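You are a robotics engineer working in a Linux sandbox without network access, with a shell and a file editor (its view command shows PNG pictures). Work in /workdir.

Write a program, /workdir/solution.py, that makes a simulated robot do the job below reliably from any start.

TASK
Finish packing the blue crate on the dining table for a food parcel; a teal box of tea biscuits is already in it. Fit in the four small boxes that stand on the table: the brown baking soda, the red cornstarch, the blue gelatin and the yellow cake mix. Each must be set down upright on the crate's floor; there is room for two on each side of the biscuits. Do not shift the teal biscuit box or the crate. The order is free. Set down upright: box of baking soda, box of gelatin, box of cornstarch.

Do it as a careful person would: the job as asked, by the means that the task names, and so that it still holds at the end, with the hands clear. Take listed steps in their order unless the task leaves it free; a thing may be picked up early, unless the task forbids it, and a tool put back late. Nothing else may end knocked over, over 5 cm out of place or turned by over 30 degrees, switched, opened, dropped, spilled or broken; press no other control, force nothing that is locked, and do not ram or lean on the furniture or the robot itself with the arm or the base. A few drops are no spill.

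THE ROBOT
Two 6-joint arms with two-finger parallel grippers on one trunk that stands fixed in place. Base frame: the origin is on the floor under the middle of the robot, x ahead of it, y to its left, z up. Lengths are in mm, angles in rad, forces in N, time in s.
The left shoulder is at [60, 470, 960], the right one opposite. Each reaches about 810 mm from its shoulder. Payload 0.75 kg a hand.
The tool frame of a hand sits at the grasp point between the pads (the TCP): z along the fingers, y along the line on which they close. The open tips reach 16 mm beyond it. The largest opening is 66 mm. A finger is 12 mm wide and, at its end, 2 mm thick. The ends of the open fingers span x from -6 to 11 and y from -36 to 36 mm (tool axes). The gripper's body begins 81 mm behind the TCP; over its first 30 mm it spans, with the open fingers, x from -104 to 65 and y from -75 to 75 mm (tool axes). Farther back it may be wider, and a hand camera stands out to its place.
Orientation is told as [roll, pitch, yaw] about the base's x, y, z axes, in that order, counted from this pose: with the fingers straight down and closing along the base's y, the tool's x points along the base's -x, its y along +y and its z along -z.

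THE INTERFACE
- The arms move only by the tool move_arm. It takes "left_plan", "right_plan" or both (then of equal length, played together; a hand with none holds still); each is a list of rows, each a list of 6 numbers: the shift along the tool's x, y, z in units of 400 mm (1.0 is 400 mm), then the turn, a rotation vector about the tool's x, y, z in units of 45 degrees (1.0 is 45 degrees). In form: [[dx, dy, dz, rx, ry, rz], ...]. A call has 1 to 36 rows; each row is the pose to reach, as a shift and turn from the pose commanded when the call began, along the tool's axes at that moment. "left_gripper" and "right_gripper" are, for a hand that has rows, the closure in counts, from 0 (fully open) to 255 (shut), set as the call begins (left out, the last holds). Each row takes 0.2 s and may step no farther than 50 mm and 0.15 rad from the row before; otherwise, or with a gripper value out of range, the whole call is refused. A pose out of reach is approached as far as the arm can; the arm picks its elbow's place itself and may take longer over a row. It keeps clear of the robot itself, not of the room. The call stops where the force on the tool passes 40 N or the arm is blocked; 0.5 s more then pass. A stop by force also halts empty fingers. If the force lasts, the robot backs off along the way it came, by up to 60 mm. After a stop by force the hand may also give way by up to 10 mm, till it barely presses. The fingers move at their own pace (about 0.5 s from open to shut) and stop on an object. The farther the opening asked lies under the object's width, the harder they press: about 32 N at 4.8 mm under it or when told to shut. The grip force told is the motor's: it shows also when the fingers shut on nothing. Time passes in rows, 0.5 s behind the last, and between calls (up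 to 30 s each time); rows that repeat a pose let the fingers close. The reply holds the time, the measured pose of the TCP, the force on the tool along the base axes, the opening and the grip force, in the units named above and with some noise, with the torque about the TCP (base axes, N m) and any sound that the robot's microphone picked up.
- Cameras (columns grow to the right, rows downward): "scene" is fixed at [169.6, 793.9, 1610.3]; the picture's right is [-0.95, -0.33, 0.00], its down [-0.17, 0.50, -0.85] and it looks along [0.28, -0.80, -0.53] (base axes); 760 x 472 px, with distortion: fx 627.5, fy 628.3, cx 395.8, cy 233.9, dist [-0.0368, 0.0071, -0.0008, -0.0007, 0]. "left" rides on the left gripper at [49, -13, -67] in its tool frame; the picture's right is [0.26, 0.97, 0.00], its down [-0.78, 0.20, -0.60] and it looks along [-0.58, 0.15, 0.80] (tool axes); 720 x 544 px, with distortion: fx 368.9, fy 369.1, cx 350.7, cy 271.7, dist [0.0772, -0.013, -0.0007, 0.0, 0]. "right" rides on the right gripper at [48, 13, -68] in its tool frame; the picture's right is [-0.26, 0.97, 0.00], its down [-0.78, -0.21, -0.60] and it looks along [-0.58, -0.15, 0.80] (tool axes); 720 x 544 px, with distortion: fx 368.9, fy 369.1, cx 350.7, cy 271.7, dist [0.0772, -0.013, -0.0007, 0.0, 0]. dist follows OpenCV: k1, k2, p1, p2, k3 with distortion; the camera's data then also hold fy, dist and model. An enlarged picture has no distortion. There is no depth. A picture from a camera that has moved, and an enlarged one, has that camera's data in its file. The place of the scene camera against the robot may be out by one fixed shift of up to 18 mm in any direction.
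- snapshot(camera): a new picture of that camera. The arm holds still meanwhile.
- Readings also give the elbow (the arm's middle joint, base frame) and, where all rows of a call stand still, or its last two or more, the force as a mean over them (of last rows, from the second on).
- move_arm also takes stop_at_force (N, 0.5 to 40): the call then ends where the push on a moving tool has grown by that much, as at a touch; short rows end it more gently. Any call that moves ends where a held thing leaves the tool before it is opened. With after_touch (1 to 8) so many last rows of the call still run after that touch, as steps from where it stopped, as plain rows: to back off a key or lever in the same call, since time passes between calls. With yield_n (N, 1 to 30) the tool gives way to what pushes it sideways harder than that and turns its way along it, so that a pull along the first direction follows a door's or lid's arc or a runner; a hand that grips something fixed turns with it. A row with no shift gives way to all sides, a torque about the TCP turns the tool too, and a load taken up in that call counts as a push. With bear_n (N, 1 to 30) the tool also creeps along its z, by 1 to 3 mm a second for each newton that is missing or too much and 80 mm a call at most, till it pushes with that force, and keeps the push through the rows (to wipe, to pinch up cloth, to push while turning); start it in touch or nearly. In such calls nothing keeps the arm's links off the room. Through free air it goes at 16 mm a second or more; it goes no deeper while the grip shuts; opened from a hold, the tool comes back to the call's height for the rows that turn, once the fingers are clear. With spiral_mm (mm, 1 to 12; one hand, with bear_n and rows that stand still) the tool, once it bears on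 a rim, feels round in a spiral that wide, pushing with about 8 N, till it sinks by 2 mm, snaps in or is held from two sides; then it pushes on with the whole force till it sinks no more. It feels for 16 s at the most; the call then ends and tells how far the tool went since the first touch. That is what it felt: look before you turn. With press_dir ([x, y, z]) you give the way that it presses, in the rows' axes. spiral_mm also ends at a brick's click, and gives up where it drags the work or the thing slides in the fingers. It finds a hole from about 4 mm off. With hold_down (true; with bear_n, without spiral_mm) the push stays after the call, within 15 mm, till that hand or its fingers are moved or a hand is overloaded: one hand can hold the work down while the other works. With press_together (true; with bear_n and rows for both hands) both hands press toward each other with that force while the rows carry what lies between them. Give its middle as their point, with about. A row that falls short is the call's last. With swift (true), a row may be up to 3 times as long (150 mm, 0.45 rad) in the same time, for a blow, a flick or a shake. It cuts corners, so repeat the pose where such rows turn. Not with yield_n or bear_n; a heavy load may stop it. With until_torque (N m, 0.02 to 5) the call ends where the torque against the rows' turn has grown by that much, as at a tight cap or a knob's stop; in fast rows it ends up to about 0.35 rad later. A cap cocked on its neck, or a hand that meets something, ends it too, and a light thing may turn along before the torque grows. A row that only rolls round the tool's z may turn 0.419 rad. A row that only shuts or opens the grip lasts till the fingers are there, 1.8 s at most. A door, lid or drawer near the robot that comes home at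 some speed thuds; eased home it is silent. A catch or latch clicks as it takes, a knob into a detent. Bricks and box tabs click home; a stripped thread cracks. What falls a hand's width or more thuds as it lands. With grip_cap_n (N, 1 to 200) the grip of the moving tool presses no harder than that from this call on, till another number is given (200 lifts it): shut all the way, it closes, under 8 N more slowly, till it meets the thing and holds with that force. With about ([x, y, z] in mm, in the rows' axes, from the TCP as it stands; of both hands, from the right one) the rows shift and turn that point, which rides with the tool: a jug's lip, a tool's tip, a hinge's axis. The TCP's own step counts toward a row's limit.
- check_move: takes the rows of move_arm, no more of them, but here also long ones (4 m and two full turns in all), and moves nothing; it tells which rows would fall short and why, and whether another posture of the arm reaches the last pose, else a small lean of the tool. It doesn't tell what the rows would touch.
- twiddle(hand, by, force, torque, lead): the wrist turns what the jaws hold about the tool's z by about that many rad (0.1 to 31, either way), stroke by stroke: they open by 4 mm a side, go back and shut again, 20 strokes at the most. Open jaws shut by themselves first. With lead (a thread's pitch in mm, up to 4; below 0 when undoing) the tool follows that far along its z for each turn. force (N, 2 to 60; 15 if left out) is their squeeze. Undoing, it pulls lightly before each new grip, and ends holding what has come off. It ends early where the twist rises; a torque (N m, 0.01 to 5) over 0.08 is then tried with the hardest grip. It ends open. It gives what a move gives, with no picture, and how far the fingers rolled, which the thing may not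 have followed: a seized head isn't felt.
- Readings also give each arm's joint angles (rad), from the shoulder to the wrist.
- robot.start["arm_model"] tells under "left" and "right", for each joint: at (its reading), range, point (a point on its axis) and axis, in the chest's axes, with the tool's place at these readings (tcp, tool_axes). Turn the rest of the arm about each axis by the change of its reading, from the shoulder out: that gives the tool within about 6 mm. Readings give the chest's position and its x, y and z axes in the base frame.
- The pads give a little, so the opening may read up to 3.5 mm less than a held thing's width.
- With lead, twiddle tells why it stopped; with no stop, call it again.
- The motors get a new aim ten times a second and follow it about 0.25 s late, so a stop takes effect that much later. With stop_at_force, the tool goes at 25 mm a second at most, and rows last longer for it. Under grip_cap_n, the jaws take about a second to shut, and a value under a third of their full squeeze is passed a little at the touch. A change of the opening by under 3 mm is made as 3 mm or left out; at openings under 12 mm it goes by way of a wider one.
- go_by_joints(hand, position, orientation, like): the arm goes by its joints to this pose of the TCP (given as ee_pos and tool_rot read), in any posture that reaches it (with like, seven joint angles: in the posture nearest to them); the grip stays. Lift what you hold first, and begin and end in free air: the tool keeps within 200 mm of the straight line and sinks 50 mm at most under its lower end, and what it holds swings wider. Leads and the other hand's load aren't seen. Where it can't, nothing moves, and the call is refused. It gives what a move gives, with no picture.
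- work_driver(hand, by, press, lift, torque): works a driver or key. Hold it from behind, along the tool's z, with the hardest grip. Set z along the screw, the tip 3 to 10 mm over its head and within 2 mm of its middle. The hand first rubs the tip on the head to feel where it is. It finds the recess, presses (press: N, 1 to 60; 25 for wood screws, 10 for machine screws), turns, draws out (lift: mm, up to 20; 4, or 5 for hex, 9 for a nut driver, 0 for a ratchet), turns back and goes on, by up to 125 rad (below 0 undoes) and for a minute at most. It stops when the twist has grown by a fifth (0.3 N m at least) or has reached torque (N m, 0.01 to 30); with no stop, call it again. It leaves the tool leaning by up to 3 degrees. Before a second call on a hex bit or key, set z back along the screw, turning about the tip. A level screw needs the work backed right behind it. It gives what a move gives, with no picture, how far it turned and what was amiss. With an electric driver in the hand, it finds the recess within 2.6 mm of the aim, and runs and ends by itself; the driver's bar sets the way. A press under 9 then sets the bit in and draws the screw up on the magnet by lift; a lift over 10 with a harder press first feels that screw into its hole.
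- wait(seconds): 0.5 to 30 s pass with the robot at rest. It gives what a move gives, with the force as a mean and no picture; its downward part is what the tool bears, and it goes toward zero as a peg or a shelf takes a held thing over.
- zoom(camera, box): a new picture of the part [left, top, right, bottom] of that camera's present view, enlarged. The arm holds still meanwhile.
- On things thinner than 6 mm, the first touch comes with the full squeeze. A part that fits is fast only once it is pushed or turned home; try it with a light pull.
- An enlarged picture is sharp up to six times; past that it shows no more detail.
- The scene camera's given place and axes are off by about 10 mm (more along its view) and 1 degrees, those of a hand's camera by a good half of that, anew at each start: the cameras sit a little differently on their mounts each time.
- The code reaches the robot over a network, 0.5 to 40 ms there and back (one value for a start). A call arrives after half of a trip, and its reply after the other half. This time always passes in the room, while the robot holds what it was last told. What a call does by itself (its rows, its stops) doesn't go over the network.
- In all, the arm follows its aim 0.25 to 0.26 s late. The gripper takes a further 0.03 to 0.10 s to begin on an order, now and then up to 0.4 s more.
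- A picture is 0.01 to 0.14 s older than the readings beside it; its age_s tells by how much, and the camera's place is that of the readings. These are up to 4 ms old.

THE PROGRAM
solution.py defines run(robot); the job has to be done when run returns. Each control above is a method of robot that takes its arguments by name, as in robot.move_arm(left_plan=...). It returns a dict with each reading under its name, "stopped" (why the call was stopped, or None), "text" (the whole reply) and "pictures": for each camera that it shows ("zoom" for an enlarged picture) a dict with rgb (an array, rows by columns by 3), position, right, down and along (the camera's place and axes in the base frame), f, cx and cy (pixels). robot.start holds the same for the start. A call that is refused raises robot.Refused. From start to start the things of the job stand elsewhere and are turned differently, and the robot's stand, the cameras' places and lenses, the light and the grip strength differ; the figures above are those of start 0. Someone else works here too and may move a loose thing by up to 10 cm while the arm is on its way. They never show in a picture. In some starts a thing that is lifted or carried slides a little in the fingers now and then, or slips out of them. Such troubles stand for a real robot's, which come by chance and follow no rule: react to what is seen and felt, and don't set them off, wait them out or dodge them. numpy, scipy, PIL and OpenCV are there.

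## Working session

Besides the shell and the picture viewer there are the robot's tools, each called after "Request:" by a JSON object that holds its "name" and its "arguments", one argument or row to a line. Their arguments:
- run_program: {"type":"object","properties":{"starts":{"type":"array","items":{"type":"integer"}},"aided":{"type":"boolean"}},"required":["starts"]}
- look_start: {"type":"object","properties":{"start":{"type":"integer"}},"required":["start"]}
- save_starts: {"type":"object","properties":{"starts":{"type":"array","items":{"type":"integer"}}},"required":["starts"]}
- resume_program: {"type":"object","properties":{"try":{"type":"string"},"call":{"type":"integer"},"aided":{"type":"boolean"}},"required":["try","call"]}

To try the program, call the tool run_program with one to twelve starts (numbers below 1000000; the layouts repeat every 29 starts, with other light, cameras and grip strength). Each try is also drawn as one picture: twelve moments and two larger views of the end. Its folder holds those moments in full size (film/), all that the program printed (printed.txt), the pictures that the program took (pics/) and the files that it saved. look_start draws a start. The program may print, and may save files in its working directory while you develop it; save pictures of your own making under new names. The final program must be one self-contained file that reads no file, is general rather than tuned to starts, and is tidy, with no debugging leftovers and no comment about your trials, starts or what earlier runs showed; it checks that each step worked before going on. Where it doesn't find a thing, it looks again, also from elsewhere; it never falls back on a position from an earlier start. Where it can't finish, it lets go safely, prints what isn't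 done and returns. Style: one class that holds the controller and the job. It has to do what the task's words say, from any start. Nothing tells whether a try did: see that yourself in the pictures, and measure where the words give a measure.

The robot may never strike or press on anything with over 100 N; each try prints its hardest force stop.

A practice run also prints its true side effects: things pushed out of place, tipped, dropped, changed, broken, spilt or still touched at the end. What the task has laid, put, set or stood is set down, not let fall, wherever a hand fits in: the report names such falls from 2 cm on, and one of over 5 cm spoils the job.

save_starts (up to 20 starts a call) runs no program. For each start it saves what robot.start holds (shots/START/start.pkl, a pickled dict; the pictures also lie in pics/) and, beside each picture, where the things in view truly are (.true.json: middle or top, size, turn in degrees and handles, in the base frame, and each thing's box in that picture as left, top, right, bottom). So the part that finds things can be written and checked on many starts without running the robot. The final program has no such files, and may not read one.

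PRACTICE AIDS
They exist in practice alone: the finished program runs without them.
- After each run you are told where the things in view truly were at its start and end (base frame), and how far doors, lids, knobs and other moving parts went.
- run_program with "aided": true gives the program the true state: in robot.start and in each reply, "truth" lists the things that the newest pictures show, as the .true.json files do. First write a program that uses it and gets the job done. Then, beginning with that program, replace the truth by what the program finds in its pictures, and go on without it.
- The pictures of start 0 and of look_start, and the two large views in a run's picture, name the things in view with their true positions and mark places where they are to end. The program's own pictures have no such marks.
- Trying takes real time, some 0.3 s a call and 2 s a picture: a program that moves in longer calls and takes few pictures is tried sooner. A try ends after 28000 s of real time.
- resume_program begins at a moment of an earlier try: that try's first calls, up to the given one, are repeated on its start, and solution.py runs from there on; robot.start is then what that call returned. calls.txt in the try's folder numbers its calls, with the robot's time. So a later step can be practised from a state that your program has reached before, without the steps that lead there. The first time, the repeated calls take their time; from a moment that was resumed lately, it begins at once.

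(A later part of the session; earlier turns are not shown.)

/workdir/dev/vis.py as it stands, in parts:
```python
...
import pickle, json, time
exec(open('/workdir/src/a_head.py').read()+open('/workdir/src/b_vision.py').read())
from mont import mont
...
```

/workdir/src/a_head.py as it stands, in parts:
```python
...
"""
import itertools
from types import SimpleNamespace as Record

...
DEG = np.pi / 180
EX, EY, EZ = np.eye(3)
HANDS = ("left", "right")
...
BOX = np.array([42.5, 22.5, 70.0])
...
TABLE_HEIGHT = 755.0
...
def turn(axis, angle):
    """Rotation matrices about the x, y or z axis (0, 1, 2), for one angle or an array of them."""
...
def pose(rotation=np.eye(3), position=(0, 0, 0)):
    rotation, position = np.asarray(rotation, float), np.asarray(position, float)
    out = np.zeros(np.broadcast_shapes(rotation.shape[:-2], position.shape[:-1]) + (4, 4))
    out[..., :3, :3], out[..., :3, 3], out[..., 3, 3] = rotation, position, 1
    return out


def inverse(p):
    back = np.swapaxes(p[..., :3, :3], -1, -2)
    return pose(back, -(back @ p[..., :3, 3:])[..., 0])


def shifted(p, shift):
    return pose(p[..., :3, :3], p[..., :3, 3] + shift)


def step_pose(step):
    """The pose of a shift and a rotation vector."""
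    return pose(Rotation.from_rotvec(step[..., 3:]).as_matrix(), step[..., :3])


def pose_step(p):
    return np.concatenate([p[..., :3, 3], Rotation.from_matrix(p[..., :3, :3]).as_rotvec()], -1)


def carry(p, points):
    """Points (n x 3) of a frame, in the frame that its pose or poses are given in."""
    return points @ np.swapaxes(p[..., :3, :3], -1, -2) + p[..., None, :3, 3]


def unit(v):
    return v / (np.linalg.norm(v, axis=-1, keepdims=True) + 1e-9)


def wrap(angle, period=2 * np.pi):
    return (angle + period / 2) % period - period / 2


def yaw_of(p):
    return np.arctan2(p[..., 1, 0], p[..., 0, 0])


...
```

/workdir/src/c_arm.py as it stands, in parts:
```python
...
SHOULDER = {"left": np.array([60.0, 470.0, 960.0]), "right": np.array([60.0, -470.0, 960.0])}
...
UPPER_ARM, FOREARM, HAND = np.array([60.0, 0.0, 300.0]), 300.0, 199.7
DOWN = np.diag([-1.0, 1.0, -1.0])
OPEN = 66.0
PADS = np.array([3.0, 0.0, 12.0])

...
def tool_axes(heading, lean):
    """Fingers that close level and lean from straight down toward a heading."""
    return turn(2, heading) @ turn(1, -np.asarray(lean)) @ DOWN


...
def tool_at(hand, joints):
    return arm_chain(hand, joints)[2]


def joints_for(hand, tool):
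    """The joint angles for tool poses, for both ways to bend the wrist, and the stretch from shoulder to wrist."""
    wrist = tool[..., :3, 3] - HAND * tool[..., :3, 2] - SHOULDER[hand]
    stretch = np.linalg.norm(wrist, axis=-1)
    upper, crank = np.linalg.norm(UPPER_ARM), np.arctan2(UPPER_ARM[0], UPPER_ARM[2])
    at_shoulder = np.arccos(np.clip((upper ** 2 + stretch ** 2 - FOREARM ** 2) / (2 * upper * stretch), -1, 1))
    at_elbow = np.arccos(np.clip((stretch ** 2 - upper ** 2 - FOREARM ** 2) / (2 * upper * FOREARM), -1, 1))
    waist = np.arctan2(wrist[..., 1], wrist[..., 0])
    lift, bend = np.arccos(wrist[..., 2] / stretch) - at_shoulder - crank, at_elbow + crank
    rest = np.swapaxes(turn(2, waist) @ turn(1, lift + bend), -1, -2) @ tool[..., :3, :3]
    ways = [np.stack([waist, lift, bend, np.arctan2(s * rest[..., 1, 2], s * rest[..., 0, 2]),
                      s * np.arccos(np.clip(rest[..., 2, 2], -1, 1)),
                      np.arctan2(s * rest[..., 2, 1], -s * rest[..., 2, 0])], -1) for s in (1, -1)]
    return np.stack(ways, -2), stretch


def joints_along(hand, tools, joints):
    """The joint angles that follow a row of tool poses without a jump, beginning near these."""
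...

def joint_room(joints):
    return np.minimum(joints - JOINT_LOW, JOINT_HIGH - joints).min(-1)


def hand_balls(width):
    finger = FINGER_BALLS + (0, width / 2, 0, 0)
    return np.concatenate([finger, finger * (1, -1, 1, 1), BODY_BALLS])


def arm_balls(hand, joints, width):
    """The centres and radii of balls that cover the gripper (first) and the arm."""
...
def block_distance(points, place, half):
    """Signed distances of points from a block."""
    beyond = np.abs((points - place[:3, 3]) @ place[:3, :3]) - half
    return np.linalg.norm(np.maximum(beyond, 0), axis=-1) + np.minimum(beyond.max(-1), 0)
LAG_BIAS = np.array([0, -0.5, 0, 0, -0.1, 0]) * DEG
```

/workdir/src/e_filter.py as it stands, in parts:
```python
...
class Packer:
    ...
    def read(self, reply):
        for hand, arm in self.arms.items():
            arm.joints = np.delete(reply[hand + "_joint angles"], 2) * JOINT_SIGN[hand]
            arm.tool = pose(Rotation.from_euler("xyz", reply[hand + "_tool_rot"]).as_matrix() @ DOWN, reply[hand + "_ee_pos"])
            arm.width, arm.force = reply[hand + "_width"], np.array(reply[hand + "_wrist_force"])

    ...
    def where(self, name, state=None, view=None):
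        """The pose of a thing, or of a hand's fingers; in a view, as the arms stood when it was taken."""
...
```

```bash
cd /workdir; python - <<'E'
import re
s=open('src/a_head.py').read()
s=s.replace("import itertools\n","import functools\nimport itertools\n")
s=s.replace('''def unit(v):''','''def blend(start, end, shares):
    """Poses on the straight way from one pose to another."""
    step = np.asarray(shares)[:, None] * pose_step(inverse(start) @ end)
    return start @ step_pose(step)


def unit(v):''')
open('src/a_head.py','w').write(s)
s=open('src/c_arm.py').read()
s=s.replace("LAG_BIAS = np.array([0, -0.5, 0, 0, -0.1, 0]) * DEG\n","")
s=s.replace('''    at_shoulder = np.arccos(np.clip((upper ** 2 + stretch ** 2 - FOREARM ** 2) / (2 * upper * stretch), -1, 1))
    at_elbow = np.arccos(np.clip((stretch ** 2 - upper ** 2 - FOREARM ** 2) / (2 * upper * FOREARM), -1, 1))
''','''    span = np.clip(stretch, 100, FULL_STRETCH + 1)
    at_shoulder = np.arccos((upper ** 2 + span ** 2 - FOREARM ** 2) / (2 * upper * span))
    at_elbow = np.arccos((span ** 2 - upper ** 2 - FOREARM ** 2) / (2 * upper * FOREARM))
''')
s=s.replace('''DOWN = np.diag([-1.0, 1.0, -1.0])
OPEN = 66.0
''','''FULL_STRETCH = 602.0
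DOWN = np.diag([-1.0, 1.0, -1.0])
OPEN, AJAR = 66.0, 55.0
''')
s=s.replace('''def joint_room(joints):''','''def joint_error(hand, joints, goal):
    """The least change of the joints that takes the tool to a pose nearby."""
    tools = tool_at(hand, joints + np.vstack([np.zeros(6), 1e-4 * np.eye(6)]))
    weight = np.array([1, 1, 1, 200, 200, 200])
    jacobian = (pose_step(inverse(tools[0]) @ tools[1:]) * weight).T / 1e-4
    miss = pose_step(inverse(tools[0]) @ goal) * weight
    return np.linalg.solve(jacobian.T @ jacobian + 20 ** 2 * np.eye(6), jacobian.T @ miss)


def joint_lag(hand, joints, way):
    """How far the command must lie beyond the joints, against weight and friction, as they move this way (-1 to 1)."""
    load = (np.linalg.norm((tool_at(hand, joints)[:3, 3] - SHOULDER[hand])[:2]) / 700) ** 2
    weight = np.array([0, -0.2 - 0.8 * load, 0, 0, -0.1, 0])
    friction = np.array([0.13, 0.55 + 0.6 * load, 0.42, 0.3, 0.35, 0.3])
    return (weight + way * friction) * DEG


def in_short_steps(hand, path, shift):
    """A path of joint angles, with as many more between them as the rows' limits ask."""
    steps = pose_step(inverse(tool_at(hand, path[:-1])) @ tool_at(hand, path[1:]))
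    sizes = np.max([np.linalg.norm(steps[:, :3], axis=-1) / shift, np.linalg.norm(steps[:, 3:], axis=-1) / 0.1,
                    np.abs(np.diff(path, axis=0)).sum(-1) / 0.25], 0)
    return np.concatenate([path[:1]] + [np.linspace(before, after, int(size) + 2)[1:]
                                        for before, after, size in zip(path, path[1:], sizes)])


def joint_room(joints):''')
open('src/c_arm.py','w').write(s)
E
cat > src/d_plan.py <<'E'


# ---------------------------------------------------------------------------------------------------------------------
# Planning
#
# An arm reaches far only with its fingers leaning outward, and neither arm reaches all boxes and all places in the
# crate.  So a box may be set down on the table once or twice on its way, for the other hand or for another grip.


def grip_pose(lean, depth):
    """The tool in a box's frame, leaning along the box by so many degrees, with the pads this far under its top."""
    axes = tool_axes(0, lean * DEG)
    return pose(axes, EZ * (BOX[2] - depth) - axes @ PADS)


GRIPS = [grip_pose(*grip) for grip in ((0, 32), (15, 32), (30, 32), (45, 30), (55, 28), (65, 24), (75, 20))]
FLIPS = pose(turn(2, [0, np.pi]))
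# A box that no square grip reaches is taken askew near its end, and turns as the fingers shut: degrees, mm, cost.
SKEWS = np.array([(0, 0, 0), (8, 0, 0.8), (-8, 0, 0.8), (15, 15, 1.8), (-15, 15, 1.8), (24, 30, 3), (-24, 30, 3)])
PICKS = (FLIPS[:, None] @ pose(turn(2, SKEWS[:, 0] * DEG), -SKEWS[:, 1:2] * EX)).reshape(-1, 4, 4)
PICK_COSTS = np.tile(SKEWS[:, 2], 2)[:, None]
SOLE = np.array(list(itertools.product(np.linspace(-1, 1, 7), np.linspace(-1, 1, 4), [-1]))) * BOX
FREE_HEIGHT = TABLE_HEIGHT + 2 * BOX[2] + 28
TRANSFER_COST, GIVE_UP_COST = 2.0, 1000.0


def ramp(value, free, limit):
    """A cost that grows from nothing at the free value to 1 at the limit, and is endless past it."""
    share = (value - free) / (limit - free)
    return np.where(share > 1, np.inf, np.maximum(share, 0) ** 2)


def lowest(tool, width=OPEN):
    balls = hand_balls(width)
    return (carry(tool, balls[:, :3])[..., 2] - balls[:, 3]).min(-1)


def hover_over(tool):
    """The pose straight above, where the hand is clear of all boxes."""
    return shifted(tool, np.maximum(FREE_HEIGHT - lowest(tool), 0)[..., None] * EZ)


def posture_cost(hand, tools, rise):
    """How awkward these poses are for the arm, which must also rise straight up from them."""
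    ways, stretch = joints_for(hand, tools)
    farthest = np.maximum(stretch, joints_for(hand, shifted(tools, rise * EZ))[1])
    aside = wrap(np.arctan2(-tools[..., 0, 1], tools[..., 1, 1]) - ways[..., 0, 0])
    return (1.5 * ramp(farthest, 575, FULL_STRETCH - 1) + ramp(stretch, 320, 250) + 0.15 * (aside / 1.57) ** 2
            + ramp(joint_room(ways).max(-1), 0.5, 0.12) + 0.2 * ramp(np.abs(ways[..., 0, 4]), 0.3, 0)
            + 0.3 * (1 + tools[..., 2, 2]) ** 2)


def site_costs(places, holds, width, rise, gap=None):
    """Costs by place of a box and by hold: those of the postures, and a function for those that a block adds."""
    tools = places[..., None, :, :] @ np.array([grip for _, grip in holds])
    base = np.stack([posture_cost(hand, tools[..., k, :, :], rise) for k, (hand, _) in enumerate(holds)], -1)
    usable, balls = np.isfinite(base), hand_balls(width)
    centres, soles = carry(tools[usable], balls[:, :3]), carry(places, SOLE + 30 * EZ)

    def hindrance(block):
        cost = np.zeros(base.shape)
        cost[usable] = 1.5 * ramp((block_distance(centres, *block) - balls[:, 3]).min(-1), 16, 2)
        return cost + ramp(block_distance(soles, *block).min(-1), *gap)[..., None] if gap else cost

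    return Record(base=base, hindrance=hindrance)


def ranked_transfers(boxes, blocks, slots, room, stages, held=None):
    """The transfers that may come next, best first, by the cost of packing all boxes that way.

    The boxes are poses by name and the blocks stay where they are.  The first half of the slots lies on one side of
    the biscuits; room tells how many boxes each side still takes.  Held is the name, hand and grip of a lifted box.
    """
    names, holds = list(boxes), list(itertools.product(HANDS, GRIPS))
    plain, holds = len(holds), holds + ([held[1:]] if held else [])
    places = {"pick": np.array(list(boxes.values()))[:, None] @ PICKS, "slot": slots[:, None] @ FLIPS,
              "stage": stages[:, None] @ FLIPS}
    tables = {"pick": site_costs(places["pick"], holds, OPEN, 85),
              "slot": site_costs(places["slot"], holds, AJAR, 120, (8, 2)),
              "stage": site_costs(places["stage"], holds, OPEN, 85, (45, 20))}
    for table in tables.values():
        table.base = table.base + sum(table.hindrance(block) for block in blocks)
    side = np.arange(len(slots)) * 2 // len(slots)

    @functools.cache
    def hindrance(kind, other):
        return tables[kind].hindrance((boxes[other] if other in boxes else slots[other], BOX))

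    def outlook(name, waiting, filled):
        """The costs of picking this box, and those of all that is to come once it is held, by place and hold."""
        rest = waiting - {name}
        pick, slot, stage = (table.base + sum(hindrance(kind, other) for other in rest | filled)
                             for kind, table in tables.items())
        for k in range(len(slots)):
            fits = np.isfinite(slot[k]).any() and sum(side[other] == side[k] for other in filled) < room[side[k]]
            slot[k] += cheapest(rest, filled | {k}) if fits else np.inf
        direct = holding = slot.min((0, 1))
        either = stage.min(1)
        for _ in range(2):
            standing = TRANSFER_COST + (either + holding)[:, :plain].min(1)
            holding = np.minimum(direct, (either + standing[:, None]).min(0))
        pick = pick[names.index(name)] + PICK_COSTS + TRANSFER_COST
        pick[:, plain:] = np.inf
        return Record(pick=pick, holding=holding, put=np.concatenate([slot, stage + standing[:, None, None]]))

    @functools.cache
    def cheapest(waiting, filled):
        outlooks = (outlook(name, waiting, filled) for name in waiting)
        return min([GIVE_UP_COST * len(waiting)] + [(each.pick + each.holding).min() for each in outlooks])

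    ends, transfers = np.concatenate([places["slot"], places["stage"]]), []
    for name in held[:1] if held else names:
        costs = outlook(name, frozenset(names), frozenset())
        for k in [plain] if held else range(plain):
            hand, grip = holds[k]
            way, put = np.argmin(costs.pick[:, k]), costs.put[..., k].ravel()
            if held:
                put = np.minimum(put, 4 * GIVE_UP_COST + np.r_[np.full(2 * len(slots), np.inf), (
                    tables["stage"].base + sum(hindrance("stage", other) for other in names if other != name))[..., k].ravel()])
            for end in np.argsort(put)[:60 if held else 4]:
                transfers.append(Record(name=name, hand=hand, grip=grip, end=ends[end // 2, end % 2],
                                        start=boxes[name] if held else places["pick"][names.index(name), way],
                                        packs=end // 2 < len(slots), cost=put[end] + (0 if held else costs.pick[way, k])))
    return sorted((each for each in transfers if np.isfinite(each.cost)), key=lambda each: each.cost)


def clear_of(hand, path, balls):
    """Whether the arm stays within its joints' range and away from these balls."""
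    centres, radii = arm_balls(hand, path, OPEN)
    gaps = np.linalg.norm(centres[:, ::3, None] - balls[::3, :3], axis=-1) - radii[::3, None] - balls[::3, 3]
    return joint_room(path).min() > 0.04 and gaps.min() > 40


def swing_path(hand, start, end, balls):
    """Joint angles that take an empty hand from one posture to another, over everything on the table; or None."""
    shares = np.linspace(0, 1, 25)[:, None]
    level = min(FREE_HEIGHT, *lowest(tool_at(hand, np.array([start, end])))) - 3
    for arch, fold in itertools.product((0, 0.3, 0.6), (0, 0.06, 0.12, 0.2, 0.3, 0.45, 0.6)):
        path = start + (end - start) * shares + np.sin(np.pi * shares) * (0, -fold - arch / 2, arch, 0, 0, 0)
        if lowest(tool_at(hand, path)).min() > level and clear_of(hand, path, balls):
            return path
    return None


def lifts_over(points, radii, blocks, margin):
    """For each row of balls, how far it has to be lifted to pass over the blocks that it would come near."""
    lifts = np.zeros(len(points))
    for place, half in blocks:
        near = block_distance(points * (1, 1, 0) + place[2, 3] * EZ, place, half) < radii + margin
        top = place[2, 3] + np.abs(place[2, :3]) @ half
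        lifts = np.maximum(lifts, (near * (top + radii + max(margin, 16) - points[..., 2])).max(-1))
    return lifts


def carry_path(hand, joints, grip, end, blocks, balls):
    """Joint angles that carry a box upright to above its end pose, no higher than it has to go; or None."""
    first, last = tool_at(hand, joints), end @ grip
    own, shares = hand_balls(2 * BOX[1]), np.linspace(0, 1, 41)
    points, radii = np.vstack([own[:, :3], carry(inverse(grip), SOLE)]), np.r_[own[:, 3], np.zeros(len(SOLE))]
    swivel = wrap(yaw_of(end) - yaw_of(first @ inverse(grip)))
    axes = turn(2, swivel * (shares - 1)) @ blend(pose(turn(2, swivel) @ first[:3, :3]), pose(last[:3, :3]), shares)[:, :3, :3]
    axes = turn(2, swivel * (shares - 1)) @ blend(pose(turn(2, swivel) @ first[:3, :3]), pose(last[:3, :3]), shares)[:, :3, :3]
    for margin, pull, pivot in itertools.product((24, 16, 9), (0, 40, 90, -40), (0, -HAND)):
        ends = carry(np.array([first, last]), pivot * EZ[None])[:, 0]
        track = ends[0] + (ends[1] - ends[0]) * shares[:, None]
        track += pull * np.sin(np.pi * shares)[:, None] * unit((SHOULDER[hand] - track) * (1, 1, 0))
        tools = pose(axes, track - pivot * axes[..., 2])
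        moved = carry(tools, points)
        lifts = np.maximum(lifts_over(moved, radii, blocks, margin), TABLE_HEIGHT + 26 - (moved[..., 2] - radii).min(-1))
        heights = tools[:, 2, 3] + np.maximum(lifts, 0)
        heights = np.max([heights, np.r_[heights[1:], 0], np.r_[0, heights[:-1]]], 0)
        tools[:, 2, 3] = np.minimum(np.maximum.accumulate(heights), np.maximum.accumulate(heights[::-1])[::-1])
        tools = np.concatenate([blend(first, tools[0], shares[::8]), tools[1:], blend(tools[-1], last, shares[8::8])])
        if joints_for(hand, tools[6:])[1].max() < FULL_STRETCH:
            path = joints_along(hand, tools, joints)
            if clear_of(hand, path, balls):
                return path[:-5]
    return None
E
python - <<'E'
s=open('/workdir/src/d_plan.py').read()
l='''    axes = turn(2, swivel * (shares - 1)) @ blend(pose(turn(2, swivel) @ first[:3, :3]), pose(last[:3, :3]), shares)[:, :3, :3]
'''
s=s.replace(l+l,'''    turned = blend(pose(turn(2, swivel) @ first[:3, :3]), pose(last[:3, :3]), shares)
    axes = turn(2, swivel * (shares - 1)) @ turned[:, :3, :3]
''')
open('/workdir/src/d_plan.py','w').write(s)
E
```

```text
(no output)
```

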